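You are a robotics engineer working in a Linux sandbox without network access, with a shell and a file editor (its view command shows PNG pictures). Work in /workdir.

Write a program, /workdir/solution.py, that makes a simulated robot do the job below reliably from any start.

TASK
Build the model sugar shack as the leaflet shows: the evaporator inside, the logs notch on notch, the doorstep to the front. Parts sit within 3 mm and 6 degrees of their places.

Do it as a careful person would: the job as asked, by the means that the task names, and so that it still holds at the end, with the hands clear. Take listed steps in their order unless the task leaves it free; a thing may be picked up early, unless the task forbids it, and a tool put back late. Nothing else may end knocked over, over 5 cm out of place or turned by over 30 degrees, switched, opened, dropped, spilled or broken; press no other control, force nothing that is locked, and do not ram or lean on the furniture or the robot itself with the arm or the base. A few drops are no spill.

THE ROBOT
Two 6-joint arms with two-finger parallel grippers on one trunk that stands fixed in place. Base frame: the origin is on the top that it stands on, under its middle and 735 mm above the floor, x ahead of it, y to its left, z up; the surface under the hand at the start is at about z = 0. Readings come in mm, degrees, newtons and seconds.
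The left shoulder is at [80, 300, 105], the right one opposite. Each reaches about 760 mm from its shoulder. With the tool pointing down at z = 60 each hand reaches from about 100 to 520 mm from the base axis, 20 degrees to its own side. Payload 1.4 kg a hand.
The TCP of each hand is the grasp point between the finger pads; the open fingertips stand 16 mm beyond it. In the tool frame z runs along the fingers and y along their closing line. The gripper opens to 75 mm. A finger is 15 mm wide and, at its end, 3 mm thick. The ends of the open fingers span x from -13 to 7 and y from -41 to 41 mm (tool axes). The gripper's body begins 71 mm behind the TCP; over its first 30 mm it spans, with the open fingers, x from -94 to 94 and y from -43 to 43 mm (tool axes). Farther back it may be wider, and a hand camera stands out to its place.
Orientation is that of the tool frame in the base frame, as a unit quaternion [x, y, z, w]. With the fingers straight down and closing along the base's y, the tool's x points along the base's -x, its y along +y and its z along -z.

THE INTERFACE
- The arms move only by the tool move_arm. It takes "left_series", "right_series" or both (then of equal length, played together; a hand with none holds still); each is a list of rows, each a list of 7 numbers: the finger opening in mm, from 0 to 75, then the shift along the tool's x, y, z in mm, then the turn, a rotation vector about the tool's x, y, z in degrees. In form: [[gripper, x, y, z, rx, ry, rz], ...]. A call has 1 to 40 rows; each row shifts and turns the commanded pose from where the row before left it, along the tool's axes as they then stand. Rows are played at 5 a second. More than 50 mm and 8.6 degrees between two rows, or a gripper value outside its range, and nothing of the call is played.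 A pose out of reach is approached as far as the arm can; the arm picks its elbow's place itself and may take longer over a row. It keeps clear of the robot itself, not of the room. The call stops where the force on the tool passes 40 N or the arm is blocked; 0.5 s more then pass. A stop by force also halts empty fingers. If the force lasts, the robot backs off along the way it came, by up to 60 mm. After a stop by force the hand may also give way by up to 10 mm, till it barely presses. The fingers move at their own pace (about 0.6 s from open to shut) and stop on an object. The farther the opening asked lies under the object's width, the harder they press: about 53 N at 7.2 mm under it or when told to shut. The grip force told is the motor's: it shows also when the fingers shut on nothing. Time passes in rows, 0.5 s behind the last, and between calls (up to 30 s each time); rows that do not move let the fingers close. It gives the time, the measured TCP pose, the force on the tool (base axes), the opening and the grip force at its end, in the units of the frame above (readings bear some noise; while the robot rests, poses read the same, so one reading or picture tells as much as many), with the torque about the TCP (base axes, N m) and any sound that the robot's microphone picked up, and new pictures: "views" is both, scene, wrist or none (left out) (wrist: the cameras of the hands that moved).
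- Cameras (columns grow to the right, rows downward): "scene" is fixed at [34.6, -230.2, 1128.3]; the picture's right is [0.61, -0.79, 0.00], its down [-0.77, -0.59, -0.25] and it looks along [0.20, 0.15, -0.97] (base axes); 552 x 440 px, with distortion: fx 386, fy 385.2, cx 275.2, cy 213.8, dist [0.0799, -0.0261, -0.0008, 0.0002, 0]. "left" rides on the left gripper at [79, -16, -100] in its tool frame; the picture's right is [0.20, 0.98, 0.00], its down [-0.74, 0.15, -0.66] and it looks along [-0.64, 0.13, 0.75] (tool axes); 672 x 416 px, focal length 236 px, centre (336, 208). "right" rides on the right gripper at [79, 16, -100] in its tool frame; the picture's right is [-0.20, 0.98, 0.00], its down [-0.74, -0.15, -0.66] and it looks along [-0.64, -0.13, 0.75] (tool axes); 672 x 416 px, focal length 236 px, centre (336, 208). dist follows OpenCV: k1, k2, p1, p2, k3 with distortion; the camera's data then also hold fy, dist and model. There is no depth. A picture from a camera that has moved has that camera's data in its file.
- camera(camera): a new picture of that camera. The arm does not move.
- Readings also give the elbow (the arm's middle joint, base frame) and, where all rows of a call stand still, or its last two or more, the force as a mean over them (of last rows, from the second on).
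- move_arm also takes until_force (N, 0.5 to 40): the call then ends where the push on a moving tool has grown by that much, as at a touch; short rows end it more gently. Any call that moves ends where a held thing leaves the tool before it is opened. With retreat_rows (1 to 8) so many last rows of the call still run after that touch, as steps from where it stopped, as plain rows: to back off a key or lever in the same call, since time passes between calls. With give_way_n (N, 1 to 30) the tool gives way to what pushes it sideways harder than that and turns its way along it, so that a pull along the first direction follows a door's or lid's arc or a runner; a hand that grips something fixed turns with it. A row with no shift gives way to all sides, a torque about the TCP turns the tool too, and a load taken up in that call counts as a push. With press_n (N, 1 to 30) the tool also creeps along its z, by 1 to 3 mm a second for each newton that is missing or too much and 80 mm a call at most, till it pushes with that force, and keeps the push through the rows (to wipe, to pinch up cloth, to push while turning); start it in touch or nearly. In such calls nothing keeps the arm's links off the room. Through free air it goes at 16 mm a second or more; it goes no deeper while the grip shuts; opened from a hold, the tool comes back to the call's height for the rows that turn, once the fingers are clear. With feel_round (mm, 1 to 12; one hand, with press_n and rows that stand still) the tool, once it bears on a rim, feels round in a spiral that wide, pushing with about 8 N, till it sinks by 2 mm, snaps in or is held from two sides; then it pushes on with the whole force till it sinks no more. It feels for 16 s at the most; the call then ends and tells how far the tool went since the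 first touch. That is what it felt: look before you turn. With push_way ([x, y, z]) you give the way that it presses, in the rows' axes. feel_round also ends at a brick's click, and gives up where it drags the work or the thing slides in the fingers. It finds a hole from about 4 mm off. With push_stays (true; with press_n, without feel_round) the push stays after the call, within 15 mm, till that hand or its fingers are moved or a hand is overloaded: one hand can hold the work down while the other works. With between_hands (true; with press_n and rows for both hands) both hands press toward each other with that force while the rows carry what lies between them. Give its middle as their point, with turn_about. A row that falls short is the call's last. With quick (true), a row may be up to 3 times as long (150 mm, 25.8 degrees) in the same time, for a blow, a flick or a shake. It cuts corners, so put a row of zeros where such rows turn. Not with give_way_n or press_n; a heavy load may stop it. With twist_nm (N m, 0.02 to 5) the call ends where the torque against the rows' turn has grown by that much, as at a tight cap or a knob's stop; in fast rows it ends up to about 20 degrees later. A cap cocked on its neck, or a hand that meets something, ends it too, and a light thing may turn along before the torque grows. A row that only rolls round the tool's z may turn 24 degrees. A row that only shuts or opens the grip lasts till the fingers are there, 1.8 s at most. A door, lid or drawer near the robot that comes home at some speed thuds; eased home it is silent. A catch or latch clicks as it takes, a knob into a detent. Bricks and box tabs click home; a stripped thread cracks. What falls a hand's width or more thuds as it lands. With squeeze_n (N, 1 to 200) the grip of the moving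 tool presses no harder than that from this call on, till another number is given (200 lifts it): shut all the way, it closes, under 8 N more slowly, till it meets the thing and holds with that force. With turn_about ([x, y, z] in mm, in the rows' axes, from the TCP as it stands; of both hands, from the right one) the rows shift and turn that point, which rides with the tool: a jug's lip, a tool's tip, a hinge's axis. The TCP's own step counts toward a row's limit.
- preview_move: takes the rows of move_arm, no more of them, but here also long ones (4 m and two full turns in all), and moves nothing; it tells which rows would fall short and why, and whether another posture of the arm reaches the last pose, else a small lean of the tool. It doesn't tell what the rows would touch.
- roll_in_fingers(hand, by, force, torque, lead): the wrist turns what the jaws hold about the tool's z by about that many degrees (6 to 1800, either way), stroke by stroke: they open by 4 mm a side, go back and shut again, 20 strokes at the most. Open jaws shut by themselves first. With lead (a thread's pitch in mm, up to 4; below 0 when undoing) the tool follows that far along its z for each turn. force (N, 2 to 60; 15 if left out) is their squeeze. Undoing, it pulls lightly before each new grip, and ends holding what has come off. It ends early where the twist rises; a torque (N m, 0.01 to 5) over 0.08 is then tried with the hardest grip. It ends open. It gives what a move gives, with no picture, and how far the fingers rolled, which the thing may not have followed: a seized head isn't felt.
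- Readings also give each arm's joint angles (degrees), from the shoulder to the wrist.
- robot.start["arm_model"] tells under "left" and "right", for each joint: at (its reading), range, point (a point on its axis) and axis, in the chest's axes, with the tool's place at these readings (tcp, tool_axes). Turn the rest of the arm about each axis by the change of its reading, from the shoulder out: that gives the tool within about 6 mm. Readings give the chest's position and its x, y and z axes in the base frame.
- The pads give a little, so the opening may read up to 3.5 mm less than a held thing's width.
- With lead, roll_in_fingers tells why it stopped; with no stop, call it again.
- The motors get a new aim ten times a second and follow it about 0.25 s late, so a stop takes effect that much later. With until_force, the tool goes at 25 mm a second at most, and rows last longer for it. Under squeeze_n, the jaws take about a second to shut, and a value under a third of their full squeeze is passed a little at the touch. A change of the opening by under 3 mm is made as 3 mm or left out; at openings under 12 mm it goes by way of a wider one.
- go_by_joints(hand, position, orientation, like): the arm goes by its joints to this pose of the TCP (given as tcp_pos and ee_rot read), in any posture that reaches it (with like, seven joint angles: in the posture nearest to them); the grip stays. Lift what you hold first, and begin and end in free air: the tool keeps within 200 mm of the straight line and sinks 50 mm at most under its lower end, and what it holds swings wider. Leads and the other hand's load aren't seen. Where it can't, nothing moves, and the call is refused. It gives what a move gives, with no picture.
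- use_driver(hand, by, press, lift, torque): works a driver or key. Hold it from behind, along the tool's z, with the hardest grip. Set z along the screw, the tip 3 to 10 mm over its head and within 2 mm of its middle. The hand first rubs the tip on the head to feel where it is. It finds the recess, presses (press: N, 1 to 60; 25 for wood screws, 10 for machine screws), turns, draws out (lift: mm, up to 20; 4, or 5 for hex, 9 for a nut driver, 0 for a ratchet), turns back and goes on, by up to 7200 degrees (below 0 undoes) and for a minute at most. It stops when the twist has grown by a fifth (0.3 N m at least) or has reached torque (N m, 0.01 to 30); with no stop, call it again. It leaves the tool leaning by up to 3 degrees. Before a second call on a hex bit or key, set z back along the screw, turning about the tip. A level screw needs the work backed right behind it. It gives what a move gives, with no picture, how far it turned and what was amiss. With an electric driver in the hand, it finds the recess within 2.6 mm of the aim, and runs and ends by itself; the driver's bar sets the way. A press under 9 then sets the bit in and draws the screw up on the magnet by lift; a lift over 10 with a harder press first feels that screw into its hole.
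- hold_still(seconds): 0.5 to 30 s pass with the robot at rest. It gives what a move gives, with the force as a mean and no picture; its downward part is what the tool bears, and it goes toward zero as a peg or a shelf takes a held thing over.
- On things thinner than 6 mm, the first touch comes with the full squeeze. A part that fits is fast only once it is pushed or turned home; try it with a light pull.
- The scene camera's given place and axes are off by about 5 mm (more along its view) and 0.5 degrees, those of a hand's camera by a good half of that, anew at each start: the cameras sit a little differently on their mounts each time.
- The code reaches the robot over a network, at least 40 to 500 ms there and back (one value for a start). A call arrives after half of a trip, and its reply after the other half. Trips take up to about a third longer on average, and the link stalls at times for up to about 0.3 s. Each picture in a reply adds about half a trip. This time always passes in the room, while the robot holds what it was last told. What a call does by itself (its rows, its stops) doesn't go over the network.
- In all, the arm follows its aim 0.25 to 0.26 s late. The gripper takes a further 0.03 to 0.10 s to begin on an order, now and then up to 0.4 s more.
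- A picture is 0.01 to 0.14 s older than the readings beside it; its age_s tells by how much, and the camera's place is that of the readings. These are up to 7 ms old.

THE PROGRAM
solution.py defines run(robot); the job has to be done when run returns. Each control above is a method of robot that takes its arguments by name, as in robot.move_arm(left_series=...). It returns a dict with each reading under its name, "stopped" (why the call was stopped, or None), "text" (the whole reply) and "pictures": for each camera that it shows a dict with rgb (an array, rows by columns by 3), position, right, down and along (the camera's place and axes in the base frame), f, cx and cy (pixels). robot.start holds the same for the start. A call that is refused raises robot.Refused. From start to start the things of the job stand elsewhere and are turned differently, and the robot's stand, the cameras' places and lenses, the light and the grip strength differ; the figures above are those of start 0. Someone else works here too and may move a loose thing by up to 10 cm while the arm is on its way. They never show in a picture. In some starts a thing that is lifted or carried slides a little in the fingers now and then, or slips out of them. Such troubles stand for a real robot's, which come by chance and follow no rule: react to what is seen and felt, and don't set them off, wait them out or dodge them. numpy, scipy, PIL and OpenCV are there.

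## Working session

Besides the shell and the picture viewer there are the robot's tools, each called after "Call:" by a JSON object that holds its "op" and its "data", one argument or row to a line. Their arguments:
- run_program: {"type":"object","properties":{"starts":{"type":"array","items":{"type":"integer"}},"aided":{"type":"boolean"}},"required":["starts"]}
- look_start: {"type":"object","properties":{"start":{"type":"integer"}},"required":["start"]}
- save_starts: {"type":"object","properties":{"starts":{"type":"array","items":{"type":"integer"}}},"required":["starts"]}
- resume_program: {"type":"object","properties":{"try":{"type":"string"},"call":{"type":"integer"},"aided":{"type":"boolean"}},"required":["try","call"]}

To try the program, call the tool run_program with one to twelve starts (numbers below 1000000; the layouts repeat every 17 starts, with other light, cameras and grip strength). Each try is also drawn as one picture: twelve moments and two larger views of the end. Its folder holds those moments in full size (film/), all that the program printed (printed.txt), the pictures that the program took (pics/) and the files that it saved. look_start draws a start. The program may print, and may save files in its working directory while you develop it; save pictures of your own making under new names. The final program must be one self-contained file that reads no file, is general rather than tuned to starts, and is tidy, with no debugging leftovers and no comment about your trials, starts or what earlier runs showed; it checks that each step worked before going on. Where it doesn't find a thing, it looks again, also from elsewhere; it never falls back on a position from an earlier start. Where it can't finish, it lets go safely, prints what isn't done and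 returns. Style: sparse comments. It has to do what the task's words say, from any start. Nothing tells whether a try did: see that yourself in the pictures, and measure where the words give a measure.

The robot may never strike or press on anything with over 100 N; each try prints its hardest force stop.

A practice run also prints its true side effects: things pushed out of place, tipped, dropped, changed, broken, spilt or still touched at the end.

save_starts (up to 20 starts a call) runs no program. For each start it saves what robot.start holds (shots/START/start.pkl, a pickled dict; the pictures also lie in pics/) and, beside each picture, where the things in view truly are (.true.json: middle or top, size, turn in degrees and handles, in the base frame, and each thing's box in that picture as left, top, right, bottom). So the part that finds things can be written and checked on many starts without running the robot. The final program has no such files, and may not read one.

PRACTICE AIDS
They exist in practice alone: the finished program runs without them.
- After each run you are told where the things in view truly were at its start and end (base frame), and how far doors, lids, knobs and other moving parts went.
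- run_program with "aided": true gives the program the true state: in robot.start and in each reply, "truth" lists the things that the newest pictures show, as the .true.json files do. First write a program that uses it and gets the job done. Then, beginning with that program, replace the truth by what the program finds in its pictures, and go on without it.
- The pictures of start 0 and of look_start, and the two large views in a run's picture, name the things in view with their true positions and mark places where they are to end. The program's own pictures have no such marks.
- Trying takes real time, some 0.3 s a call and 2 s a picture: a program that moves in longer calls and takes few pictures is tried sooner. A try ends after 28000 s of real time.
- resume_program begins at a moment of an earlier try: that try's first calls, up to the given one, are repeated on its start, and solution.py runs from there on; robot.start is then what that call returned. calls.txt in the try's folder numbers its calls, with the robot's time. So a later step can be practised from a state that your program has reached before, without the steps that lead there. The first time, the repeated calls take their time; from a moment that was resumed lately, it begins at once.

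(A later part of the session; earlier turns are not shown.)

```bash
cd /workdir && cat src/c0_colour.py src/c1_vision.py
```

```text
# ---------------------------------------------------------------- colours

# Per material, blobs of log(red / green), log(green / blue) and log(green), each less the table's:
# share, mean, standard deviations, correlations.
COLOURS = {
    'table': [(.79, 0, .01, -.01, .024, .045, .16, .43, -.35, -.14),
              (.19, 0, .01, -.01, .024, .045, .16, .43, -.35, -.14),
              (.02, -.08, -.2, .19, .059, .097, .24, .85, -.72, -.58)],
    'light wood': [(.87, .18, .05, -.35, .04, .089, .21, .54, -.52, -.25),
                   (.13, .23, .22, -.75, .058, .103, .25, .65, -.55, -.6)],
    'dark wood': [(.82, .13, -.23, -.75, .066, .083, .22, .73, -.44, -.38),
                  (.18, .13, -.03, -.9, .106, .113, .34, .43, -.6, -.54)],
    'green': [(.92, -.42, -.02, -.17, .028, .048, .19, -.37, -.15, -.01),
              (.08, -.27, .15, -.77, .126, .153, .35, .03, -.1, -.78)],
    'red': [(.57, .73, -.3, -.86, .072, .06, .2, .38, -.38, -.48),
            (.43, .49, -.33, -.61, .142, .091, .25, .41, -.74, -.51)],
    'blue': [(.73, -.5, -.8, -.48, .086, .071, .21, .86, -.28, -.26),
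             (.27, -.3, -.62, -.79, .085, .098, .3, .86, .31, .19)],
    'yellow': [(.64, .03, .6, .11, .028, .174, .17, .36, -.52, -.04),
               (.36, .14, .77, -.45, .051, .219, .26, .26, -.66, .16)],
    'grey': [(.87, -.16, -.34, -.31, .056, .084, .31, .85, -.59, -.48),
             (.13, -.36, -.69, -.72, .113, .122, .27, .89, -.47, -.55)],
    'dark': [(.68, -.01, -.12, -1.41, .051, .116, .27, .71, -.25, -.1),
             (.32, -.14, -.39, -1.08, .053, .083, .21, .77, -.04, .12)],
    'white': [(.62, -.19, -.4, .33, .029, .042, .24, .41, -.45, -.38),
              (.38, 0, -.23, -.44, .263, .109, .33, -.38, -.66, -.15)],
    'steel': [(.68, -.22, -.44, -.32, .03, .043, .37, .43, -.28, -.05),
              (.2, -.13, -.34, -.32, .062, .087, .2, .85, -.04, -.04),
              (.12, -.02, -.11, -.41, .041, .096, .16, .71, .05, .02)],
}
COLOUR_LOW, COLOUR_STEP, COLOUR_BINS = np.array([-1.3, -1.7, -2.6]), np.array([.03, .05, .15]), np.array([100, 70, 28])
LIKELY, SURE = .8, .92  # shares of a thing's edges that the picture bears out
GREYS = np.isin(MATERIALS, ['grey', 'dark', 'white', 'steel'])
ALIKE = np.eye(len(GREYS), dtype=bool) | np.outer(GREYS, GREYS)


def colour_table():
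    """Log densities of every colour bin for each material; the last stands for mirrors and what is unknown."""
    colours = COLOUR_LOW + (np.indices(COLOUR_BINS).reshape(3, -1).T + .5) * COLOUR_STEP
    density = np.zeros((len(colours), len(COLOURS)))
    for i, material in enumerate(COLOURS):
        for share, *blob in COLOURS[material]:
            ab, al, bl = blob[6:]
            covariance = np.array([[1, ab, al], [ab, 1, bl], [al, bl, 1]]) * np.outer(blob[3:6], blob[3:6]) * 1.5
            d = colours - blob[:3]
            square = (d @ np.linalg.inv(covariance) * d).sum(1)
            density[:, i] += share * (1 + square / 9) ** -6 / np.sqrt(np.linalg.det(covariance))
    return np.float32(np.log(np.c_[density, .8 * density[:, 0] + .2 * density.mean(1)] + .3))


COLOUR_TABLE = colour_table()
WOOD = np.float32(COLOUR_TABLE[:, 0] > np.maximum(COLOUR_TABLE[:, 1:-1].max(1), 1))


def colour_features(rgb):
    red, green, blue = np.moveaxis(np.log(rgb + 6), -1, 0)
    return np.stack([red - green, green - blue, green], -1)


# ---------------------------------------------------------------- pictures

def camera_pose(picture):
    axes = np.array([picture['right'], picture['down'], picture['along']], float).T
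    return pose(picture['position'], Rotation.from_matrix(axes).as_matrix())


class View:
    """A picture with its optics. Poses handed to it are in the camera's frame."""

    def __init__(self, picture, camera, table_colour=(.3, .55, 4.7)):
        self.camera, self.rgb = camera, np.asarray(picture['rgb'], np.float32)
        self.height, self.width = self.rgb.shape[:2]
        self.focal = np.array([picture['f'], picture.get('fy', picture['f'])], float)
        self.centre = np.array([picture['cx'], picture['cy']], float) - .5
        if picture.get('dist') is not None:
            K = np.array([[self.focal[0], 0, self.centre[0]], [0, self.focal[1], self.centre[1]], [0, 0, 1]])
            self.rgb = cv2.undistort(self.rgb, K, np.array(picture['dist'], float))
        features = colour_features(cv2.GaussianBlur(self.rgb, (0, 0), .7))
        self.table_colour = self.wood_colour(features, table_colour)
        bins = np.clip((features - self.table_colour - COLOUR_LOW) / COLOUR_STEP, 0, COLOUR_BINS - 1).astype(np.int32)
        self.colour = np.ravel_multi_index(np.moveaxis(bins, -1, 0), COLOUR_BINS)
        self.wood = WOOD[self.colour]

    def wood_colour(self, features, before):
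        """The table's colour, against which all others are taken."""
        pixels = self.grid(6)
        seen = features[pixels[:, 1], pixels[:, 0]][over_table(self.on_level(pixels, 0))]
        wood = seen[(seen[:, 0] > .03) & (seen[:, 0] < .6) & (seen[:, 1] > .22) & (seen[:, 1] > .9 * seen[:, 0])]
        return np.median(wood, 0) if len(wood) > 250 else np.array(before)

    def grid(self, step):
        return np.mgrid[step // 2:self.height:step, step // 2:self.width:step].reshape(2, -1)[::-1].T

    def project(self, points):
        return points[..., :2] * (1 / np.maximum(points[..., 2:], 1)) * self.focal + self.centre

    def rays(self, pixels):
        return np.c_[(pixels - self.centre) / self.focal, np.ones(len(pixels))]

    def on_level(self, pixels, height):
        camera = self.camera.placed()
        rays = self.rays(pixels) @ camera[:3, :3].T
        return camera[:3, 3] + rays * (height - camera[2, 3]) / np.minimum(rays[:, 2:], -1e-6)

    def inside(self, pixels, margin=0):
        u, v = pixels[..., 0], pixels[..., 1]
        return (u >= margin) & (v >= margin) & (u <= self.width - 1 - margin) & (v <= self.height - 1 - margin)

    def at(self, image, pixels):
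        u, v = (np.clip(pixels[..., i] + .5, 0, n - 1).astype(int) for i, n in enumerate((self.width, self.height)))
        return image[v, u]

    def odds(self, pixels, material, other=-1):
        """Log odds that the pixels show the material rather than the other."""
        colour = self.at(self.colour, pixels)
        return np.clip(COLOUR_TABLE[colour, material] - COLOUR_TABLE[colour, other], -2, 2)

    def covered(self, bodies):
        """The picture's part that the bodies cover."""
        mask = np.zeros((self.height, self.width), np.uint8)
        for shape, T in bodies:
            for points, _ in shape.solids:
                points = carry(T, points)
                front, back = points[points[:, 2] > 8], points[points[:, 2] <= 8]
                if len(front):
                    cut = front[:, None] + (back - front[:, None]) * (front[:, None, 2:] - 8) / (
                        front[:, None, 2:] - back[:, 2:])
                    outline = np.int32(np.rint(self.project(np.vstack([front, cut.reshape(-1, 3)]))))
                    cv2.fillConvexPoly(mask, cv2.convexHull(outline), 1)
        return mask

    def bounds(self, shape, T):
        corners = carry(T, shape.corners)
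        if corners[:, 2].min() < 5:
            return np.array([[0, 0], [self.width, self.height]]) - 1e4 * (corners[:, 2].max() < 5)
        outline = self.project(corners)
        return np.array([outline.min(0), outline.max(0)])

    def near(self, bodies, others, margin=30):
        """Those of the others that may overlap the bodies in the picture."""
        own = np.vstack([self.bounds(*body) for body in bodies])
        low, high = own.min(0) - margin, own.max(0) + margin
        return [other for other in others for a, b in [self.bounds(*other)] if ((a < high) & (b > low)).all()]

    def cast(self, bodies, pixels):
        """Depth, body, material and normal seen at the pixels."""
        rays = self.rays(pixels)
        depth, body = np.full(len(rays), np.inf), np.full(len(rays), -1)
        material, normal = np.full(len(rays), -1), np.zeros((len(rays), 3))
        for i, (shape, T) in enumerate(bodies):
            low, high = self.bounds(shape, T)
            near = np.flatnonzero(((pixels >= low) & (pixels <= high)).all(1))
            if len(near):
                t, face = shape.cast(-T[:3, 3] @ T[:3, :3], rays[near] @ T[:3, :3])
                closer = t < depth[near]
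                near, face = near[closer], face[closer]
                depth[near], body[near] = t[closer], i
                material[near], normal[near] = shape.face_material[face], shape.planes[face, :3] @ T[:3, :3].T
        return depth, body, material, normal

    def appearance(self, kinds, hiders):
        """Pixels that parts (kind, pose) should show, what share of them that is, and the mean odds of their colours."""
        points = np.vstack([carry(T, kind.surface[0]) for kind, T in kinds])
        normals = np.vstack([kind.surface[1] @ T[:3, :3].T for kind, T in kinds])
        materials = np.concatenate([kind.surface[2] for kind, _ in kinds])
        area = np.maximum(-(points * normals).sum(1), 0) * self.focal.prod() / np.maximum(points[:, 2], 40) ** 3
        pixels = self.project(points)
        shown = np.flatnonzero((area > 0) & (points[:, 2] > 10) & self.inside(pixels))
        if not len(shown):
            return 0, 0, 0
        depth, body = self.cast([(kind.shape, T) for kind, T in kinds] + hiders, pixels[shown])[:2]
        bare = depth > points[shown, 2] - 1
        area[shown[~bare & (body < len(kinds))]] = 0
        shown = shown[bare]
        seen = area[shown].sum() + 1e-9
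        return seen, seen / (area.sum() + 1e-9), area[shown] @ self.odds(pixels[shown], materials[shown]) / seen

    def edge_points(self, bodies, hiders, spacing):
        """Points on the bodies' visible edges, with their outward normals and the materials on both sides."""
        found = []
        for i, (shape, T) in enumerate(bodies):
            ends = carry(T, shape.corners)[shape.edges]
            facing = (shape.sides @ T[:3, :3].T * ends[:, :1]).sum(2) < 0
            use = (facing[:, 0] != facing[:, 1]) | (facing[:, 0] & shape.sharp)
            use = np.flatnonzero(use & (ends[:, :, 2].min(1) > 10))
            run = np.diff(self.project(ends[use]), axis=1)[:, 0]
            length = np.linalg.norm(run, axis=1) + 1e-9
            count = np.where(length > 1.5, np.clip(np.round(length / spacing), 1, 150), 0).astype(int)
            k = np.repeat(np.arange(len(use)), count)
            share = (np.arange(len(k)) - (np.cumsum(count) - count)[k] + .5) / count[k]
            a, b = ends[use[k], 0], ends[use[k], 1]
            share = share * a[:, 2] / (share * a[:, 2] + (1 - share) * b[:, 2])
            found.append(np.c_[a + (b - a) * share[:, None], (run / length[:, None])[k, ::-1] * (1, -1),
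                               np.minimum(length / np.maximum(count, 1) / spacing, 1)[k], shape.drawn[use[k]],
                               np.full(len(k), i)])
        found = np.vstack(found)
        found = found[self.inside(self.project(found[:, :3]), 3)]
        points, normals, drawn = found[:, :3], found[:, 3:5], found[:, 6] > 0
        pixels = self.project(points)
        seen = self.cast(bodies + hiders, np.vstack([pixels - .4 * normals, pixels + .4 * normals]))
        depth, body, material, normal = (np.stack(np.split(a, 2)) for a in seen)
        miss = np.abs(depth - points[:, 2])
        grazing = np.clip(abs((normal * points).sum(2)) / points[:, 2] * 5, .12, 1)
        own = (body == found[:, 7]) & (miss * grazing < 1 + .02 * points[:, 2])
        flip = own[1] & (~own[0] | (miss[1] < miss[0]))
        normals = np.where(flip[:, None], -normals, normals)
        inner, outer = np.where(flip, material[::-1], material)
        beyond = np.where(flip, depth[0], depth[1]) - points[:, 2]
        differs = (inner != outer) | ((normal[0] * normal[1]).sum(1) < .72) | (beyond > 2 + .02 * points[:, 2])
        keep = own.any(0) & (differs | drawn) & (beyond > -1 - .02 * points[:, 2])
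        return dict(points=points[keep], pixels=pixels[keep], normals=normals[keep], weight=found[keep, 5],
                    inner=inner[keep], outer=outer[keep])

    def edge_scores(self, edges, reach):
        """How much each place along the edge points' normals looks like that edge, in half-pixel steps."""
        steps = np.arange(-reach - 4, reach + 4.1, .5)
        grid = edges['pixels'][:, None] + edges['normals'][:, None] * steps[:, None]
        along = edges['normals'][:, None, ::-1] * (1.2, -1.2)
        colour = sum(cv2.remap(self.rgb, np.float32(grid + k * along), None, cv2.INTER_LINEAR,
                               borderMode=cv2.BORDER_REPLICATE) for k in (-1, 0, 1)) / 3
        contrast = np.linalg.norm(colour[:, 10:-6] - colour[:, 6:-10], axis=2)
        strength = contrast / (contrast + 6 + .12 * colour[:, 8:-8].mean(2))
        total = np.cumsum(self.odds(grid, edges['inner'][:, None], edges['outer'][:, None]), axis=1)
        drop = ((total[:, 7:-9] - total[:, 1:-15]) - (total[:, 14:-2] - total[:, 8:-8])) / 6 / 3.5
        least = np.where((edges['outer'] < 0) & ~over_table(self.on_level(edges['pixels'], 0)), .35, .02)[:, None]
        agreement = np.where(ALIKE[edges['inner'], edges['outer']][:, None], .45, np.clip(.15 + drop, least, 1))
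        return strength * agreement * self.inside(grid[:, 8:-8], 1), contrast

    def fit(self, bodies, start, prior, hiders, spacing=4):
        """Move bodies, given relative to a frame, as one onto their edges in the picture.

        The prior is the covariance of the frame's error along its own axes."""
        frame, stiffness = start, np.linalg.inv(prior)
        for stage, width in enumerate((0, 0, 2.2, 1.3, .8)):
            edges = self.edge_points([(shape, frame @ T) for shape, T in bodies], hiders, spacing)
            if len(edges['points']) < 8:
                return None
            p, n, weight = edges['points'], edges['normals'] * self.focal, edges['weight']
            pull = np.c_[n, -(n * p[:, :2]).sum(1) / p[:, 2]] / p[:, 2:] @ frame[:3, :3]
            J = np.c_[pull, np.cross(carry(inv(frame), p), pull)]
            moved = pose_twist(inv(start) @ frame)
            if not width:
                wander = np.percentile(np.sqrt(((J @ prior) * J).sum(1)), 80)
                reach = int(np.clip(2.5 * wander, 4, 8 if stage else 45))
                scores = self.edge_scores(edges, reach)[0] * weight[:, None]
                frame = frame @ twist_pose(best_shift(scores, J, moved, stiffness, reach))
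                continue
            reach = int(2.5 * width + 1.5)
            scores, contrast = self.edge_scores(edges, reach)
            steps = np.arange(-reach, reach + .1, .5)
            peak = (contrast[:, 1:-1] >= contrast[:, :-2]) & (contrast[:, 1:-1] >= contrast[:, 2:])
            k = 1 + (scores[:, 1:-1] * peak * np.exp(-.5 * (steps[1:-1] / (1.5 * width)) ** 2)).argmax(1)
            rows = np.arange(len(k))
            a, b, c = (contrast[rows, k + i] for i in (-1, 0, 1))
            offset = steps[k] + np.clip(.25 * (c - a) / np.maximum(2 * b - a - c, 1e-6), -.25, .25)
            quality = scores[rows, k] * peak[rows, k - 1]
            shift = np.zeros(6)
            for _ in range(4):
                close = np.clip(1 - ((offset - J @ shift) / (2.5 * width)) ** 2, 0, 1) ** 2
                trusted = J.T * weight * quality * close
                shift = np.linalg.solve(trusted @ J + stiffness, trusted @ offset - stiffness @ moved)
            frame = frame @ twist_pose(shift)
        matched = (np.abs(offset - J @ shift) < 1.2) & (quality > .08)
        return Fit(frame=frame, information=trusted @ J, pull=trusted @ (offset - J @ shift), edges=edges,
                   matched=matched, count=weight.sum(), match=weight @ matched / weight.sum(),
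                   score=weight @ (quality * close) / weight.sum())

    def match(self, parts, T, prior, hiders):
        """Fit parts (kind, pose relative to T) to the picture; None if they are hardly in view."""
        hiders = self.near([(kind.shape, T @ local) for kind, local in parts], hiders, 80)
        area, share, _ = self.appearance([(kind, T @ local) for kind, local in parts], hiders)
        if area < 60 or share < .2 and area < 1500:
            return None
        fit = self.fit([(kind.shape, local) for kind, local in parts], T, prior, hiders, np.clip(area ** .5 / 25, 2.5, 6))
        if fit is None or fit.count < 15:
            return None
        fit.area, fit.share, fit.colour = self.appearance([(kind, fit.frame @ local) for kind, local in parts], hiders)
        fit.match *= np.clip(.7 + .3 * fit.colour, 0, 1)
        fit.merit = fit.count * (fit.match - .7)
        return fit

    def guesses(self, kind, rest, free, rng):
        """Poses at which the free pixels show this kind's colours with bare table in front, best first."""
        points, normals, materials = kind.surface
        rest = shifted(rest, -carry(rest, points).mean(0) * (1, 1, 0))
        points, normals = carry(rest, points), normals @ rest[:3, :3].T
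        telling = (normals[:, 2] > -.5 * np.linalg.norm(normals, axis=1)) & (materials != MATERIALS.index('any'))
        use = rng.permutation(np.flatnonzero(telling & (points[:, 2] < 110)))[:110]
        points, normals, materials = points[use], np.float32(normals[use]), materials[use]
        size, top, camera = kind.shape.size, points[:, 2].max(), self.camera.placed()
        border, outward = footprint(carry(rest, kind.shape.corners), 6 + size / 60)

        def merit(guess):
            T = np.tile(SAME, (len(guess), 1, 1))
            T[:, :3, :3], T[:, :2, 3] = spin(2, guess[:, 2]), guess[:, :2]
            T = np.float32(inv(camera) @ T)
            eye = -np.einsum('gk,gkj->gj', T[:, :3, 3], T[:, :3, :3])
            area = np.maximum(eye @ normals.T - (points * normals).sum(1), 0)
            pixels = self.project(carry(T, points))
            seen = area * self.inside(pixels) * self.at(free, pixels)
            own = (seen * self.odds(pixels, materials)).sum(1) / (.7 * area + .3 * seen + 1e-9).sum(1)
            pixels = self.project(carry(T, border))
            shown = (eye @ outward.T > -6 * camera[2, 3] / top) * self.inside(pixels) * self.at(free, pixels)
            bare = (shown * self.at(self.wood, pixels)).sum(1) / (shown.sum(1) + 1)
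            return own * bare ** 2

        pixels = self.grid(2)
        odds = np.max([self.odds(pixels, m) for m in np.unique(materials)], 0) * self.at(free, pixels)
        radius = size * self.focal[0] / camera[2, 3] / 2
        blobs = cv2.GaussianBlur(np.maximum(odds, 0).reshape((self.height // 2, -1)), (0, 0), 1 + radius / 16).ravel()
        places = self.on_level(pixels, rng.choice(points[:, 2], (len(pixels), 1)))[:, :2]
        chance = np.maximum(blobs - .25, 0) * self.at(cv2.blur(self.wood, (int(2 * radius) + 9,) * 2), pixels) ** 2
        chance = np.float64(chance) * in_reach(places) * (np.linalg.norm(places - camera[:2, 3], axis=1) < 2 * camera[2, 3])
        if np.count_nonzero(chance) < 6:
            return
        guess = np.c_[places[rng.choice(len(chance), 2500, p=chance / chance.sum())], rng.uniform(*kind.yaws, 2500)]
        guess[:, :2] += rng.normal(0, size / 30, (len(guess), 2))
        merits = merit(guess)
        for _ in range(kind.count + 3):
            keep = np.argsort(-merits)[:300]
            guess, merits = guess[keep], np.minimum(merits[keep], merit(guess[keep]))
            first = best = guess[merits.argmax()]
            if merits.max() < .1:
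                return
            for width in (1, .6, .35, .2):
                tries = best + np.r_[np.zeros((1, 3)), rng.normal(0, width, (120, 3))] * (size / 12, size / 12, 14)
                scores = merit(tries)
                best = tries[scores.argmax()]
            if scores.max() > .25:
                yield pose((*best[:2], 0)) @ turn(Z, best[2]) @ rest
            for place in (first, best):
                merits[np.linalg.norm(guess[:, :2] - place[:2], axis=1) < size / 8] = 0


def footprint(corners, margin):
    """Points on the table round a lying shape, and their outward directions."""
    foot = corners[corners[:, 2] < 14, :2]
    foot = foot[ConvexHull(foot).vertices]
    sides = np.roll(foot, -1, 0) - foot
    length = np.linalg.norm(sides, axis=1)
    along = np.linspace(0, length.sum(), 28, endpoint=False)
    k = np.searchsorted(np.cumsum(length), along)
    points = np.r_[foot[k] + sides[k] * (1 - (np.cumsum(length)[k] - along) / length[k])[:, None], foot]
    outward = (sides / length[:, None])[:, ::-1] * (1, -1)
    outward = np.r_[outward[k], np.roll(outward, 1, 0)]
    return np.c_[points + margin * outward, np.zeros(len(points))], np.c_[outward, np.zeros(len(points))]


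def over_table(places):
    return (places[..., 0] > -40) & (places[..., 0] < 680) & (abs(places[..., 1]) < 680)


def in_reach(places):
    return (places[..., 0] > -90) & (np.hypot(places[..., 0] - 60, abs(places[..., 1]) - 300) < 740)


def best_shift(scores, J, moved, stiffness, reach):
    """Search the pose shift under which most edge points land on edges, narrowing a cloud of guesses."""
    rng, mean = np.random.default_rng(0), np.zeros(6)
    cloud = np.linalg.inv(stiffness + (J.T @ J) / len(J) / reach ** 2 * 2)
    pick = np.arange(0, len(J), 1 + len(J) // 160)
    scores, J = np.float32(scores[pick]), J[pick]
    for _ in range(7 if reach > 8 else 3):
        blur = max(1, round(1.2 * np.sqrt(((J @ cloud) * J).sum(1).mean())))
        smooth = cv2.blur(cv2.dilate(scores, np.ones((1, blur))), (blur | 1, 1))
        smooth[:, [0, -1]] = smooth.mean(1, keepdims=True)
        guesses = mean + rng.standard_normal((600, 6)) @ np.linalg.cholesky(cloud).T
        k = np.clip(np.rint(2 * (guesses @ J.T + reach)), 0, scores.shape[1] - 1).astype(int)
        total = guesses + moved
        merit = smooth[np.arange(len(J)), k].mean(1) - .003 * ((total @ stiffness) * total).sum(1)
        best = guesses[np.argsort(-merit)[:30]]
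        mean, cloud = best.mean(0), np.cov(best.T) + .12 * cloud
    return mean
```

```bash
cd /workdir && cat src/d_belief.py src/g_scene.py
```

```text
# ---------------------------------------------------------------- estimating poses

class Belief:
    """One Kalman filter over the errors of the arms, the cameras and the things."""

    def __init__(self):
        self.P = np.zeros((0, 0))
        self.members = []

    def add(self, member, covariance):
        member.slot = np.arange(len(covariance)) + len(self.P)
        self.members.append(member)
        self.P = block_diag(self.P, covariance)

    def remove(self, member):
        self.members.remove(member)
        self.P = np.delete(np.delete(self.P, member.slot, 0), member.slot, 1)
        for other in self.members:
            other.slot = other.slot - len(member.slot) * (other.slot > member.slot[0])

    def doubt(self, J):
        return J @ self.P @ J.T

    def renew(self, member, J, noise):
        """The member's error becomes J times all errors, plus noise."""
        self.P[member.slot] = J @ self.P
        self.P[:, member.slot] = self.P @ J.T
        self.P[np.ix_(member.slot, member.slot)] += noise

    def update(self, J, information, pull):
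        """Take in a measurement, given as its information and that times its residual."""
        cross = self.P @ J.T
        gain = cross @ np.linalg.inv(np.eye(len(J)) + information @ J @ cross)
        self.P -= gain @ information @ cross.T
        self.P = (self.P + self.P.T) / 2
        errors = gain @ pull
        for member in self.members:
            member.correct(errors[member.slot])


class Frame:
    """An uncertain pose relative to a parent (None for the table); its error is taken along its own axes."""

    def __init__(self, belief, parent, local, covariance):
        self.belief, self.parent, self.local = belief, parent, local
        belief.add(self, covariance)

    def correct(self, error):
        self.local = self.local @ twist_pose(error)

    def placed(self):
        return self.parent.placed() @ self.local if self.parent else self.local

    def jacobian(self):
        J = adjoint(inv(self.local)) @ self.parent.jacobian() if self.parent else np.zeros((6, len(self.belief.P)))
        J[:, self.slot] += np.eye(6)
        return J

    def seen_from(self, other):
        """Its pose in the other's frame, and that pose's Jacobian."""
        if other is None:
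            return self.placed(), self.jacobian()
        T = inv(other.placed()) @ self.placed()
        return T, self.jacobian() - adjoint(inv(T)) @ other.jacobian()

    def attach(self, parent, noise):
        self.local, J = self.seen_from(parent)
        self.parent = parent
        self.belief.renew(self, J, noise)

    def loosen(self, noise, keep=1.):
        self.belief.renew(self, keep * np.eye(len(self.belief.P))[self.slot], noise)

    def constrain(self, other, T, covariance):
        """Learn that its pose in the other's frame is near T."""
        now, J = self.seen_from(other)
        information = np.linalg.inv(covariance)
        self.belief.update(J, information, information @ pose_twist(inv(now) @ T))
# ---------------------------------------------------------------- what is where

def level_axes(T):
    """The table's axes, in the frame T."""
    return pose(axes=T[:3, :3].T)


def on_table(T, mm, degrees):
    """Covariance of a pose that is only free to slide and turn on the table."""
    return spread((mm, mm, .15), (.2, .2, degrees), level_axes(T))


def overlap(kind, T, other, U):
    near = np.linalg.norm(T[:3, 3] - U[:3, 3]) < kind.shape.size + other.shape.size
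    return near and min(a.hull.distance(carry(V, b.middle + .7 * (b.skin[::3] - b.middle))).min()
                        for a, b, V in ((kind, other, inv(T) @ U), (other, kind, inv(U) @ T))) < -1


class Thing(Frame):
    """A part that has been seen: on the table, in a hand or on the base."""

    def __init__(self, belief, kind):
        super().__init__(belief, None, SAME, WANDER)
        self.kind, self.evidence, self.closest, self.doubted, self.seen_in = kind, 0, 0, False, None
        self.seat, self.in_hand, self.tumbled = None, None, False

    def lay(self, T, mm=50, degrees=20):
        self.parent, self.local = None, self.kind.laid(T)
        self.loosen(on_table(self.local, mm, degrees), 0)


class Scene:
    def __init__(self, robot):
        self.robot, self.belief, self.rng = robot, Belief(), np.random.default_rng(1)
        self.arms = [Arm(robot, side, self.belief) for side in ('left', 'right')]
        self.overhead = Frame(self.belief, None, camera_pose(robot.start['pictures']['scene']), spread((5, 5, 8), .6))
        self.things, self.table_colours, self.outlines = [], {}, {}
        self.upset = set()

    def all_of(self, kind):
        return sorted((thing for thing in self.things if thing.kind is kind), key=lambda thing: -thing.evidence)

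    def loose(self, kind):
        return [thing for thing in self.all_of(kind) if thing.parent is None]

    def missing(self):
        return [kind for kind in KINDS
                if sum(thing.evidence >= 2 and not thing.doubted for thing in self.all_of(kind)) < kind.count]

    def group(self, thing):
        """The thing and what is built on it."""
        return [thing] + [other for other in self.things if other.parent is thing]

    def parts(self, thing):
        return [(member.kind, SAME if member is thing else member.local) for member in self.group(thing)]

    def forget(self, thing):
        if len(self.group(thing)) == 1:
            self.things.remove(thing)
            self.belief.remove(thing)

    def bodies(self, but=()):
        return [(thing.kind.shape, thing.placed()) for thing in self.things if thing not in but]

    def in_the_way(self, kind, T, but=()):
        return [thing for thing in self.things if thing not in but and overlap(kind, T, thing.kind, thing.placed())]

    def view(self, picture, camera):
        view = View(picture, camera, *self.table_colours.get(camera, ()))
        self.table_colours[camera] = [view.table_colour]
        return view

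    def hand_outline(self, arm):
        width = round(arm.held_width if arm.held else arm.width)
        if width not in self.outlines:
            self.outlines[width] = finger_outline(width)
        return [(shape, inv(arm.camera.local)) for shape in self.outlines[width]]

    def hiders(self, view, but=()):
        """All else that may be in a picture, in its camera's frame."""
        bodies, own = [(STAND, SAME)] + self.bodies(but), []
        for arm in self.arms:
            if arm.camera is view.camera:
                bodies += arm.link_bodies(LINKS[:1])
                own = self.hand_outline(arm)
            else:
                bodies += arm.link_bodies(LINKS) + arm.hand_bodies()
        back = inv(view.camera.placed())
        return own + [(shape, back @ T) for shape, T in bodies]

    def calibrate(self, arm, picture):
        """Learn from the fingers how the camera sits on the hand."""
        (fingers, T), roots = self.hand_outline(arm)
        view = self.view(picture, arm.camera)
        fit = view.fit([(fingers, SAME)], T, self.belief.doubt(arm.tool.seen_from(arm.camera)[1]), [roots], 3)
        if fit and fit.match > .4:
            self.absorb(view, arm.tool, fit, spread(.15, .08))

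    def absorb(self, view, frame, fit, noise):
        T, J = frame.seen_from(view.camera)
        softer = np.linalg.inv(np.eye(6) + fit.information @ noise)
        pull = fit.pull + fit.information @ pose_twist(inv(T) @ fit.frame)
        self.belief.update(J, softer @ fit.information, softer @ pull)

    def learn(self, view, thing, fit):
        points = fit.edges['points']
        depth, span = np.median(points[:, 2]), np.linalg.norm(points.std(0)) * 3 + 5
        pixel = depth / view.focal[0]
        self.absorb(view, thing, fit, spread(np.array([.25, .25, .25 + .5 * depth / span]) * pixel,
                                             np.degrees(.5 * pixel / span), inv(fit.frame) @ pose(points.mean(0))))

    def confirm(self, view, thing, fit):
        self.learn(view, thing, fit)
        thing.evidence = min(max(thing.evidence, 0) + min(.8 * fit.share + fit.count / 200, 2), 5)
        thing.closest, thing.doubted, thing.seen_in = max(thing.closest, fit.area), False, view

    def match(self, view, thing, extra=spread(.5, .4)):
        """Fit a thing to the picture from where it is believed to be."""
        T, J = thing.seen_from(view.camera)
        return view.match(self.parts(thing), T, self.belief.doubt(J) + extra, self.hiders(view, self.group(thing)))

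    def rematch(self, view, parts, T, hiders, changes):
        """The best fit of something on the table from a rough pose, or from one that looks nearly the same."""
        kind, camera = parts[0][0], view.camera.placed()

        def loosely(T):
            doubt = self.belief.doubt(adjoint(inv(T)) @ view.camera.jacobian())
            return view.match(parts, T, doubt + on_table(camera @ T, 3 + kind.shape.size / 40, 8), hiders)

        fit = loosely(T)
        if fit is None or fit.match < .6 or fit.match > .97 and kind.count > 1:
            return fit
        others = [loosely(fit.frame @ change) for change in changes]
        return max([fit] + [other for other in others if other and other.score > 1.02 * fit.score
                            and other.count > .8 * fit.count], key=lambda fit: fit.score)

    def track(self, view, thing, closely):
        fit, group, kind = self.match(view, thing), self.group(thing), thing.kind
        if fit is None:
            return None
        if len(group) > 1 and fit.match > .66:
            return self.confirm(view, thing, fit)
        if fit.share > .4 and (closely or fit.match < SURE):
            other = self.rematch(view, self.parts(thing), fit.frame, self.hiders(view, group),
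                                 kind.lookalikes + kind.rolls * (closely and thing.tumbled))
            margin = 1.03 if fit.area > .5 * thing.closest else 1.25
            if other and other.match > LIKELY and other.score > margin * fit.score and other.count > .8 * fit.count:
                T = view.camera.placed() @ other.frame
                if not self.in_the_way(kind, T, group):
                    thing.lay(T)
                    fit = other
        if fit.match > LIKELY:
            self.confirm(view, thing, fit)
        elif fit.share > .5 and fit.area > 120 and fit.match < .65:
            thing.evidence -= 1 if fit.colour > -.3 else 2.5
            thing.doubted = True
        return fit

    def discover(self, view, kinds, shaky):
        """Look for things in what the sure ones leave of the picture. Shaky ones yield to what fits better."""
        camera, found = view.camera.placed(), []
        hiders = self.hiders(view, [member for thing in shaky for member in self.group(thing)])
        uncovered = 1 - cv2.dilate(view.covered(hiders), np.ones((3, 3)))
        for kind in kinds:
            house = [thing for thing in self.loose(kind) if len(self.group(thing)) > 1]
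            parts = self.parts(*house) if house else [(kind, SAME)]
            for rest in kind.rests if kind in self.upset else kind.rests[:1]:
                free = uncovered.copy()
                for T in view.guesses(kind, rest, free, self.rng):
                    fit = self.rematch(view, parts, inv(camera) @ T, hiders, kind.lookalikes)
                    if fit and fit.match > LIKELY - .06 * len(house) and fit.count > (25 if fit.share > .5 else 150):
                        found.append((kind, fit, house))
                        free[view.covered([(kind.shape, fit.frame)]) > 0] = 0
        for kind, fit, house in sorted(found, key=lambda find: -find[1].merit):
            T = kind.laid(camera @ fit.frame)
            rivals = house + self.in_the_way(kind, T, self.group(*house) if house else ())
            if all(thing in shaky and shaky[thing].merit + .04 * fit.count < fit.merit for thing in rivals):
                thing = next((rival for rival in rivals if rival.kind is kind), None) or Thing(self.belief, kind)
                for rival in set(rivals) - {thing}:
                    self.forget(rival)
                self.things += [thing] * (thing not in self.things)
                shaky.pop(thing, None)
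                thing.lay(T)
                thing.tumbled = kind in self.upset
                self.confirm(view, thing, fit)

    def observe(self, picture, camera, kinds=(), focus=()):
        """Follow the known things in a picture, and look for new ones of the given kinds and for those amiss."""
        view, shaky = self.view(picture, camera), {}
        for kind in KINDS:
            for thing in self.loose(kind):
                fit = self.track(view, thing, thing in focus or bool(kinds) and kind.count == 1)
                if fit and fit.match < SURE and fit.share > .5:
                    shaky[thing] = fit
        for thing in focus:
            fit = thing.parent and self.match(view, thing, spread(.3, .3))
            if fit and fit.match > .72 and fit.count > 40:
                self.confirm(view, thing, fit)
        kinds = [kind for kind in KINDS if kind in kinds or any(thing.doubted for thing in self.loose(kind))]
        if kinds:
            self.discover(view, kinds, shaky)
        for thing in list(self.things):
            if thing.evidence < 0 or thing.doubted and thing.kind not in self.missing():
                self.forget(thing)
        return view

    def drop_surplus(self):
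        for kind in set(KINDS) - set(self.missing()):
            self.upset.discard(kind)
            for thing in self.all_of(kind)[kind.count:]:
                if thing.evidence < 2:
                    self.forget(thing)

    def hold(self, arm, thing, grip):
        """The pads have closed on a thing, which has come to lie flat between them."""
        axes, play = inv(grip.grasp), .25 + (grip.span - grip.width) / 5
        thing.local = thing.local @ grip.pick @ axes
        thing.attach(arm.tool, spread((play, 3, play), (3, play, 3), grip.grasp))
        thing.constrain(arm.tool, axes, spread((50, .25, 50), (.4, 90, .4), grip.grasp))
        arm.held, arm.held_width, thing.in_hand = thing, grip.width, None

    def best_of(self, view, thing, freedoms):
        """Fit a thing with ever more freedom, as long as that explains the picture clearly better."""
        best = self.match(view, thing, spread(.3, .3))
        for freedom in freedoms:
            fit = None if best and best.match > .96 else self.match(view, thing, freedom)
            if fit and (best is None or fit.score > 1.1 * best.score and fit.count > .8 * best.count):
                best = fit
        return best

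    def follow_held(self, view, arm):
        """Learn how a thing lies in the fingers, at first and whenever it has slid."""
        thing = arm.held
        slide = spread((1.5, .1, 1.5), (.15, 3, .15), inv(thing.local)) + spread((0, 0, 4), 0, level_axes(thing.placed()))
        fit = self.best_of(view, thing, [slide, 9 * slide])
        if fit is None or fit.match < .6:
            return
        if thing.in_hand is not None:
            change = pose_twist(inv(thing.in_hand) @ fit.frame)
            if change @ fit.information @ change < .2 * fit.count * fit.score:
                return
        if thing.in_hand is not None or gap(fit.frame, thing.seen_from(view.camera)[0])[0] > 3:
            thing.loosen(slide)
        self.learn(view, thing, fit)
        thing.in_hand = fit.frame

    def release(self, arm, frame, seat):
        thing, arm.held = arm.held, None
        if frame:
            thing.parent, thing.local, thing.seat = frame, seat, seat
            thing.loosen(spread((.8, .8, .4), (.5, .5, .8), level_axes(seat)), 0)
        else:
            thing.lay(thing.placed(), 2, 3)

    def lose(self, thing):
        """A thing has fallen, and may lie any way up."""
        self.upset.add(thing.kind)
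        self.forget(thing)

    def check_seat(self, view, thing):
        """Measure a part on the base; False if it lies off its seat."""
        astray = spread(3, 4, pose(thing.kind.middle))
        fit = self.best_of(view, thing, [astray, 6 * astray])
        if fit is None or fit.match < .6:
            if fit and fit.share > .4 and fit.colour < 0:
                self.lose(thing)
                raise Trouble(f'the {thing.kind.name} has left its place')
            return True
        T = inv(thing.parent.seen_from(view.camera)[0]) @ fit.frame
        ends = thing.kind.middle + np.ptp(thing.kind.shape.corners, axis=0) * np.r_[np.eye(3), -np.eye(3)] * .35
        seated = np.linalg.norm(carry(T, ends) - carry(thing.seat, ends), axis=1).max() < 3.3
        if not seated:
            thing.loosen(astray)
        self.learn(view, thing, fit)
        return seated
```

```bash
cd /workdir && cat spy.py x_dev.py cfg.py build.py ed.py plantest.py mocktest.py sm.py; cat mock.py
```

```text
import pickle,time,traceback,os,copy
np.set_printoptions(precision=2,suppress=True,linewidth=220)
LOG=open('trace.txt','w');B=None
def say(*a): print(*a,file=LOG,flush=True)
def now(): return max(a.reply['time_s'] for a in B.arms)
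def tw(T): v=pose_twist(T);return np.r_[v[:3],np.degrees(v[3:])]
def wrap(cls,name,before=None,after=None):
    f=getattr(cls,name)
    def g(s,*a,**k):
        c=before(s,*a,**k) if before else None
        r=f(s,*a,**k)
        if after: after(c,r,s,*a,**k)
        return r
    setattr(cls,name,g)
def world_err(A,T): return np.r_[A[:3,3]-T[:3,3],np.degrees(Rotation.from_matrix(A[:3,:3]@T[:3,:3].T).as_rotvec())]
wrap(Arm,'nudge',lambda s,g:(s.q,s.aim),lambda c,r,s,g:say('   nudge z%.1f'%s.forward(g)[2,3],'err',world_err(s.tool.placed(),s.forward(g)),'dq',s.q-g,'lag',s.aim-s.q))
wrap(Arm,'travel',None,lambda c,r,s,p,*a:say('  travel',s.side,'t%.0f'%now(),len(p),'to',s.tool.placed()[:3,3].round(),'q',s.q.round(),'err',world_err(s.tool.placed(),s.forward(p[-1]))[:3]))
wrap(Arm,'grip',None,lambda c,r,s,o:say('  grip',o,'->',s.width,s.reply[s.side+'_grasp_force']))
_m=View.match
def m(s,parts,T,prior,hiders):
    f=_m(s,parts,T,prior,hiders)
    if f: f.kind=parts[0][0];f.thing=None;f.start=T;s.__dict__.setdefault('fits',[]).append(f)
    return f
View.match=m
def learned(c,r,s,view,thing,fit): fit.thing=thing
wrap(Scene,'learn',None,learned)
def save_view(view,tag):
    s=1.5;im=cv2.resize(view.rgb[:,:,::-1].astype(np.uint8),None,fx=s,fy=s,interpolation=cv2.INTER_CUBIC)
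    for f in view.__dict__.get('fits',[]):
        if f.thing or getattr(f,'show',0):
            for p,m in zip(f.edges['pixels'],f.matched): cv2.circle(im,tuple(np.int32(((p+.5)*s-.5)*16)),12,((255,255,0) if f.thing else (0,255,255)) if m else (255,0,255),-1,cv2.LINE_AA,4)
    os.makedirs('ov',exist_ok=True);cv2.imwrite('ov/%s.jpg'%tag,im[::-1,::-1],[1,90])
N=[0]
def looked(c,view,s,arm,*a,**k):
    N[0]+=1;save_view(view,'%03d'%N[0])
    say('  look #%d'%N[0],arm.side,'call',CALLS[0],'shift',world_err(arm.tool.placed(),c[0]),' '.join('%s%.2f'%(f.kind.name[:3],f.match) for f in view.__dict__.get('fits',[]) if f.thing),'+',[t.kind.name for t in s.scene.things if t not in c[1]],'-',[t.kind.name for t in c[1] if t not in s.scene.things],'?',[t.kind.name for t in s.scene.things if t.doubted])
    for t in s.scene.all_of(BASE):
        if t in c[2] and t.seen_in is view: say('       base shift rel tool',world_err(c[0]@inv(arm.tool.placed())@t.placed(),c[2][t]))
wrap(Builder,'look',lambda s,arm,*a,**k:(arm.tool.placed(),list(s.scene.things),{t:t.placed() for t in s.scene.things}),looked)
def held(c,r,s,view,arm):
    L=view.__dict__.get('fits',[])[c[0]:]
    for f in L:
        f.show=1;d=pose_twist(inv(c[2])@f.frame) if c[2] is not None else np.zeros(6)
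        say('       held fit m%.2f n%d px%.2f'%(f.match,f.count,np.sqrt(d@f.information@d/f.count/f.score)),'tool-axes shift',world_err(arm.camera.local@f.frame,arm.camera.local@f.start),'belief shift',world_err(arm.held.local,c[1]) if arm.held else None)
wrap(Scene,'follow_held',lambda s,view,arm:(len(view.__dict__.get('fits',[])),arm.held.local,arm.held.in_hand),held)
def truth(view):
    arm=next((a for a in B.arms if a.camera is view.camera),None);T=arm and arm.reply.get('truth')
    if not T: return
    T=[t for v in T.values() for t in v] if isinstance(T,dict) else T
    for t in T:
        if t['name']=='model base': TB[:]=[t]
    if not TB: return
    b=B.base.placed();yaw=np.degrees(np.arctan2(b[1,0],b[0,0]));y=TB[0]['yaw'];y+=180*round((yaw-y)/180)
    F=pose((*TB[0]['centre'][:2],0))@turn(Z,y);out=[]
    for i,st in enumerate(B.steps):
        if st.thing and st.thing.parent is B.base:
            c=st.kind.shape.corners;c=carry(st.seat,(c.min(0)+c.max(0))/2)[0]
            D=[(carry(inv(F),t['centre'])[0]-c,t) for t in T if st.kind.name in t['name']]
            D=[d for d in D if np.linalg.norm(d[0])<8.5]
            if D: d,t=min(D,key=lambda d:np.linalg.norm(d[0]));TR[i]=d;out.append('%d:%s'%(i,','.join('%.0f'%(v+0.) for v in d.round()+0.))+('/t%s'%t['tilt'] if t.get('tilt') not in (0,180,None) else ''))
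    say('  TRUTH base',TB[0]['centre'][:2],y,' '.join(out))
TB=[];TR={}
def checked(c,r,s,view,thing,*a):
    for f in view.__dict__.get('fits',[])[c:]: f.show=1;say('  CHECK',r,'m%.2f s%.3f n%d share %.1f'%(f.match,f.score,f.count,f.share),world_err(inv(thing.parent.seen_from(view.camera)[0])@f.frame,thing.seat))
    say('  SEATS',' '.join('%d:%s'%(i,','.join('%.1f'%v for v in world_err(st.thing.local,st.thing.seat)[:3])) for i,st in enumerate(B.steps) if st.thing and st.thing.parent is B.base and i>=max(k for k,q in enumerate(B.steps) if q.thing is thing)-3))
    save_view(view,'%03d'%N[0]);truth(view)
wrap(Scene,'check_seat',lambda s,view,*a:len(view.__dict__.get('fits',[])),checked)
def planned(c,g,s,step):
    T=g.thing.placed()@g.pick;say(' PLAN',step.kind.name,g.arm.side,'cost %.1f'%g.cost,'at',g.thing.placed()[:3,3].round(),'grasp',g.grasp[:3,3].round(),'w',g.width,g.span,'tilt %.0f'%np.degrees(np.arccos(-T[2,2].clip(-1,1))),'spot',None if g.spot is None else g.spot[:3,3].round(),'cpu %.1f'%(time.process_time()-c))
wrap(Builder,'plan',lambda s,step:time.process_time(),planned)
wrap(Builder,'build',lambda s,step:say('STEP',s.steps.index(step),step.kind.name,'t%.0f'%now(),'call',CALLS[0]))
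wrap(Builder,'put',lambda s,*a,**k:say(' PUT call',CALLS[0]))
wrap(Builder,'lower',None,lambda c,r,s,arm,tool,gate:say('  LOWER',r,'err',world_err(arm.tool.placed(),tool(0)),'aim',(tool(gate)-tool(0))[:2,3]))
wrap(Builder,'search',lambda s,kinds,*a:say(' SEARCH',[k.name for k in kinds]),lambda c,r,s,*a:say(' searched; missing',[k.name for k in s.scene.missing()],'t%.0f'%now(),[(t.kind.name[:3],*t.placed()[:2,3].round().astype(int).tolist()) for t in s.scene.things]))
_ti=Trouble.__init__
def ti(s,*a): say(' TROUBLE',*a,'call',CALLS[0]);_ti(s,*a)
Trouble.__init__=ti
CALLS=[0]
class Count:
    def __init__(s,r): s.r=r;s.start=r.start;s.Refused=r.Refused
    def __getattr__(s,n):
        def f(**k):
            try: o=getattr(s.r,n)(**k)
            except s.Refused as e: say(' REFUSED',n,e);raise
            CALLS[0]+=1
            for l in o.get('text','').split('\n'):
                if 'out of reach' in l or 'sound' in l.lower(): say(' TEXT',l[:200])
            return o
        return f
def spy_run(robot):
    global B
    if type(robot).__name__!='Mock':
        from dev import Log
        robot=Log(robot)
    B=Builder(Count(robot));cfg={};exec(open('/workdir/cfg.py').read(),cfg)
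    if cfg.get('STEPS'): B.steps=B.steps[:cfg['STEPS']]
    try: B.run()
    except Exception: say(traceback.format_exc());print(traceback.format_exc()[-600:])
    if TR: print('true offsets',' '.join('%d:%s'%(i,','.join('%.0f'%v for v in d.round()+0.)) for i,d in sorted(TR.items()) if np.linalg.norm(d)>2))
    say('END t%.0f'%now(),'calls',CALLS[0],'pics',N[0],'cpu %.0f'%time.process_time())
    print('t%.0f'%now(),'calls',CALLS[0],'pics',N[0])
import snap
def snapshot(s,picture,camera,kinds=(),focus=()):
    if B is None or picture['rgb'].shape[0]<50 or os.getcwd().startswith('/tmp/mock'): return
    os.makedirs('snap',exist_ok=True);keep=s.outlines;s.outlines={};R=[a.reply for a in s.arms]
    for a in s.arms: a.reply={k:v for k,v in a.reply.items() if k!='pictures'}
    pic={**picture,'rgb':cv2.imencode('.png',picture['rgb'])[1]}
    snap.dump(globals(),dict(B=B,picture=pic,camera=camera,kinds=list(kinds),focus=focus),'snap/%03d.pkl'%(N[0]+1));s.outlines=keep
    for a,r in zip(s.arms,R): a.reply=r
wrap(Scene,'observe',snapshot)
_run=run
def run(robot):
    import sys;sys.path.insert(0,'/workdir')
    exec(open('/workdir/spy.py').read(),globals())
    spy_run(robot)
STEPS=0
import sys,glob
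def source(extra=(),skip=()):
    return '\n\n'.join(open(f).read() for f in sorted(glob.glob('/workdir/src/*.py')) if not any(s in f for s in skip))+''.join('\n\n'+open(f).read() for f in extra)
if __name__=='__main__':
    open('/workdir/solution.py','w').write(source(sys.argv[1:]))
def sub(f,a,b,n=1):
    s=open(f).read();assert s.count(a)>=1,(f,a);assert n==0 or s.count(a)==n,(f,a,s.count(a));open(f,'w').write(s.replace(a,b))
def between(f,a,b,new):
    s=open(f).read();i=s.index(a);j=s.index(b,i+1) if b else len(s);open(f,'w').write(s[:i]+new+s[j:])
GEO,B,V,K,A,P,G,H=['/workdir/src/%s.py'%n for n in 'a_geom b_parts c1_vision d_belief e_arm f_plan g_scene h_job'.split()]
import os;os.environ['OMP_NUM_THREADS']='1';os.environ['OPENBLAS_NUM_THREADS']='1'
from replay import *
from multiprocessing import Pool
def setup(i):
    S=Scene(Fake(geo.load(i)));L=pickle.load(open(f'shots/{i}/things.pkl','rb'))
    for k in KINDS:
        for n,T,e in sorted([l for l in L if l[0]==k.name],key=lambda l:-l[2])[:k.count]:
            t=Thing(S.belief,k);t.lay(T,1,1);t.evidence=5;S.things.append(t)
    return S
def f(i):
    S=setup(i);base=S.all_of(BASE)[0];out=[];t0=time.time()
    obst=lambda arm,thing: Obstacles([(STAND_ZONE,SAME)]+S.bodies([thing])+S.arms[S.arms[0] is arm].link_bodies(LINK_ZONES,S.arms[S.arms[0] is arm].parking))
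    for st in leaflet_steps():
        src={t:t.placed() for t in S.loose(st.kind)}
        g=best_grip(S.arms,st.kind,src,base.placed()@st.seat,obst,base.placed()[:3,:3]@st.away)
        t=g.thing if g else list(src)[0]
        if g:
            out.append('%s%s%.1f%s'%(st.kind.name[:2],g.arm.side[0].upper(),g.cost,'~%d'%round((g.span-g.width)/.6) if g.span>g.width else ''))
        else: out.append(st.kind.name[:2]+'-XXX')
        t.parent,t.local=base,st.seat
    print('%2d'%i,' '.join(out),'%.0fs'%(time.time()-t0),flush=True)
if __name__=='__main__':
    with Pool(2) as p: p.map(f,[int(a) for a in sys.argv[1:]] or range(17),1)
import os,sys;os.environ['OMP_NUM_THREADS']='1';os.environ['OPENBLAS_NUM_THREADS']='1'
import mock,lib,pickle,numpy as np,cv2
from multiprocessing import Pool
def f(i):
    g={};exec(compile(open('/workdir/solution.py').read(),'/workdir/solution.py','exec'),g)
    R=mock.Mock(i);L=pickle.load(open(f'/workdir/shots/{i}/things.pkl','rb'));os.makedirs(f'/tmp/mock{i}',exist_ok=True);os.chdir(f'/tmp/mock{i}')
    Scene=g['Scene'];rgb=np.zeros((8,8,3))
    def observe(s,picture,camera,kinds=(),focus=()):
        if not s.things:
            for k in g['KINDS']:
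                for n,T,e in sorted([l for l in L if l[0]==k.name],key=lambda l:-l[2])[:k.count] or [(0,lib.pose((560,-110,0))@lib.turn(lib.Z,-90),0)]:
                    t=g['Thing'](s.belief,k);t.lay(T,1,1);t.evidence=5;s.things.append(t)
        v=g['Fit'](rgb=rgb,camera=camera)
        for t in s.things: t.seen_in=v
        return v
    Scene.observe=observe;Scene.calibrate=lambda *a:None;Scene.follow_held=lambda *a:None;Scene.check_seat=lambda *a:True;Scene.match=lambda *a:None
    take=g['Builder'].take
    def t(s,gr,*a): R.block=gr.width-1;return take(s,gr,*a)
    g['Builder'].take=t
    exec(open('/workdir/spy.py').read().replace("exec(open('/workdir/cfg.py').read(),cfg)","0"),g);g['spy_run'](R);os.chdir('/workdir')
    T=open(f'/tmp/mock{i}/trace.txt').read().split('\n')
    print(i,[l for l in T if 'TROUBLE' in l or 'END' in l],[l.split()[1] for l in T if 'PLAN' in l and 'spot None' not in l],'max plan cpu',max(float(l.split()[-1]) for l in T if 'PLAN' in l),flush=True)
if __name__=='__main__':
    with Pool(2) as p: p.map(f,[int(a) for a in sys.argv[1:]] or range(17),1)
import re,sys,glob,numpy as np
V=lambda s:[np.array(x.split(),float) for x in re.findall(r'\[([-\d. e]+)\]',s)]
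for d in sorted(sum([glob.glob('runs/%s*'%a) for a in sys.argv[1:]],[])):
    out=[];last=None
    for l in open(d+'/trace.txt'):
        w=l.split()
        if l.startswith('STEP'):
            if w[1]!=last: out.append(' | %s%s'%(w[2][:2],w[1]))
            last=w[1]
        if ' PLAN' in l: out.append(' %s%s%s'%('L' if ' left' in l else 'R',re.search(r'tilt (\d+)',l)[1],'' if 'spot None' in l else '*'))
        if 'LOWER' in l: out.append(' ok' if 'True' in l else ' x%.0f'%V(l)[0][2])
        if 'CHECK' in l and 'False' in l: out.append(' BAD')
        if 'TROUBLE' in l: out.append(' !'+''.join(x[0] for x in w[-6:-2]))
        if 'SEARCH' in l and last: out.append(' S')
        if 'Traceback' in l: out.append(' CRASH')
        if l.startswith('END'): out.append(' END '+w[1])
    s=''.join(out);s=re.sub(r'\| (..\d+) ([LR]\d+) ok (?=\||END)','',s)
    print(d[5:],s[:int(700)])
from lib import *
import geo
class Mock:
    class Refused(Exception): pass
    def __init__(s,i):
        s.start=geo.load(i);s.cmd={c:read_pose(s.start,c) for c in('left','right')};s.g={c:75. for c in s.cmd};s.t=0;s.calls=0;s.pics=0;s.block=0
        s.ch={c:Chain(s.start['arm_model'][c],np.array(s.start['chest position'])) for c in s.cmd};s.q={c:s.ch[c].inverse(s.cmd[c]) for c in s.cmd};s.rng=np.random.default_rng(0)
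    def track(s,c):
        a=s.ch[c].inverse(s.cmd[c]);r=np.array([.17,.6,.55,.42,.38,.35])*s.rng.uniform(.8,1.2,6);s.q[c]=np.clip(s.q[c],a-r,a+r)
    def reply(s,cams=()):
        o={'stopped':None,'time_s':s.t,'pictures':{c:s.start['pictures'][c] for c in cams}};s.pics+=len(cams);s.calls+=1
        for c,q in s.q.items():
            T=s.ch[c].forward(q);j=s.ch[c].mirrored(q).round(1).tolist();o[c+'_joint angles']=j[:2]+[0]+j[2:]
            o[c+'_tcp_pos']=T[:3,3].round(1).tolist();o[c+'_ee_rot']=Rotation.from_matrix(T[:3,:3]).as_quat().round(3).tolist();o[c+'_opening']=max(s.g[c],s.block if s.g[c]<s.block-5 else 0);o[c+'_force']=[0,0,0];o[c+'_grasp_force']=0
        return o
    def move_arm(s,views='none',**kw):
        cams=[]
        for c in s.cmd:
            rows=kw.get(c+'_series')
            if rows is None: continue
            assert 0<len(rows)<=40
            for r in rows:
                assert np.linalg.norm(r[1:4])<50 and np.linalg.norm(r[4:])<8.6 and 0<=r[0]<=75,r
                s.cmd[c]=s.cmd[c]@twist_pose(np.r_[r[1:4],np.radians(r[4:])]);s.g[c]=r[0];s.track(c)
            s.t+=.2*len(rows)+.5
            if views=='wrist': cams.append(c)
        return s.reply(cams)
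    def go_by_joints(s,hand,position,orientation,like):
        s.cmd[hand]=pose(position,Rotation.from_quat(orientation).as_matrix());s.track(hand);s.t+=.8;return s.reply()
    def camera(s,camera): return {'pictures':{camera:s.start['pictures'][camera]}}
```

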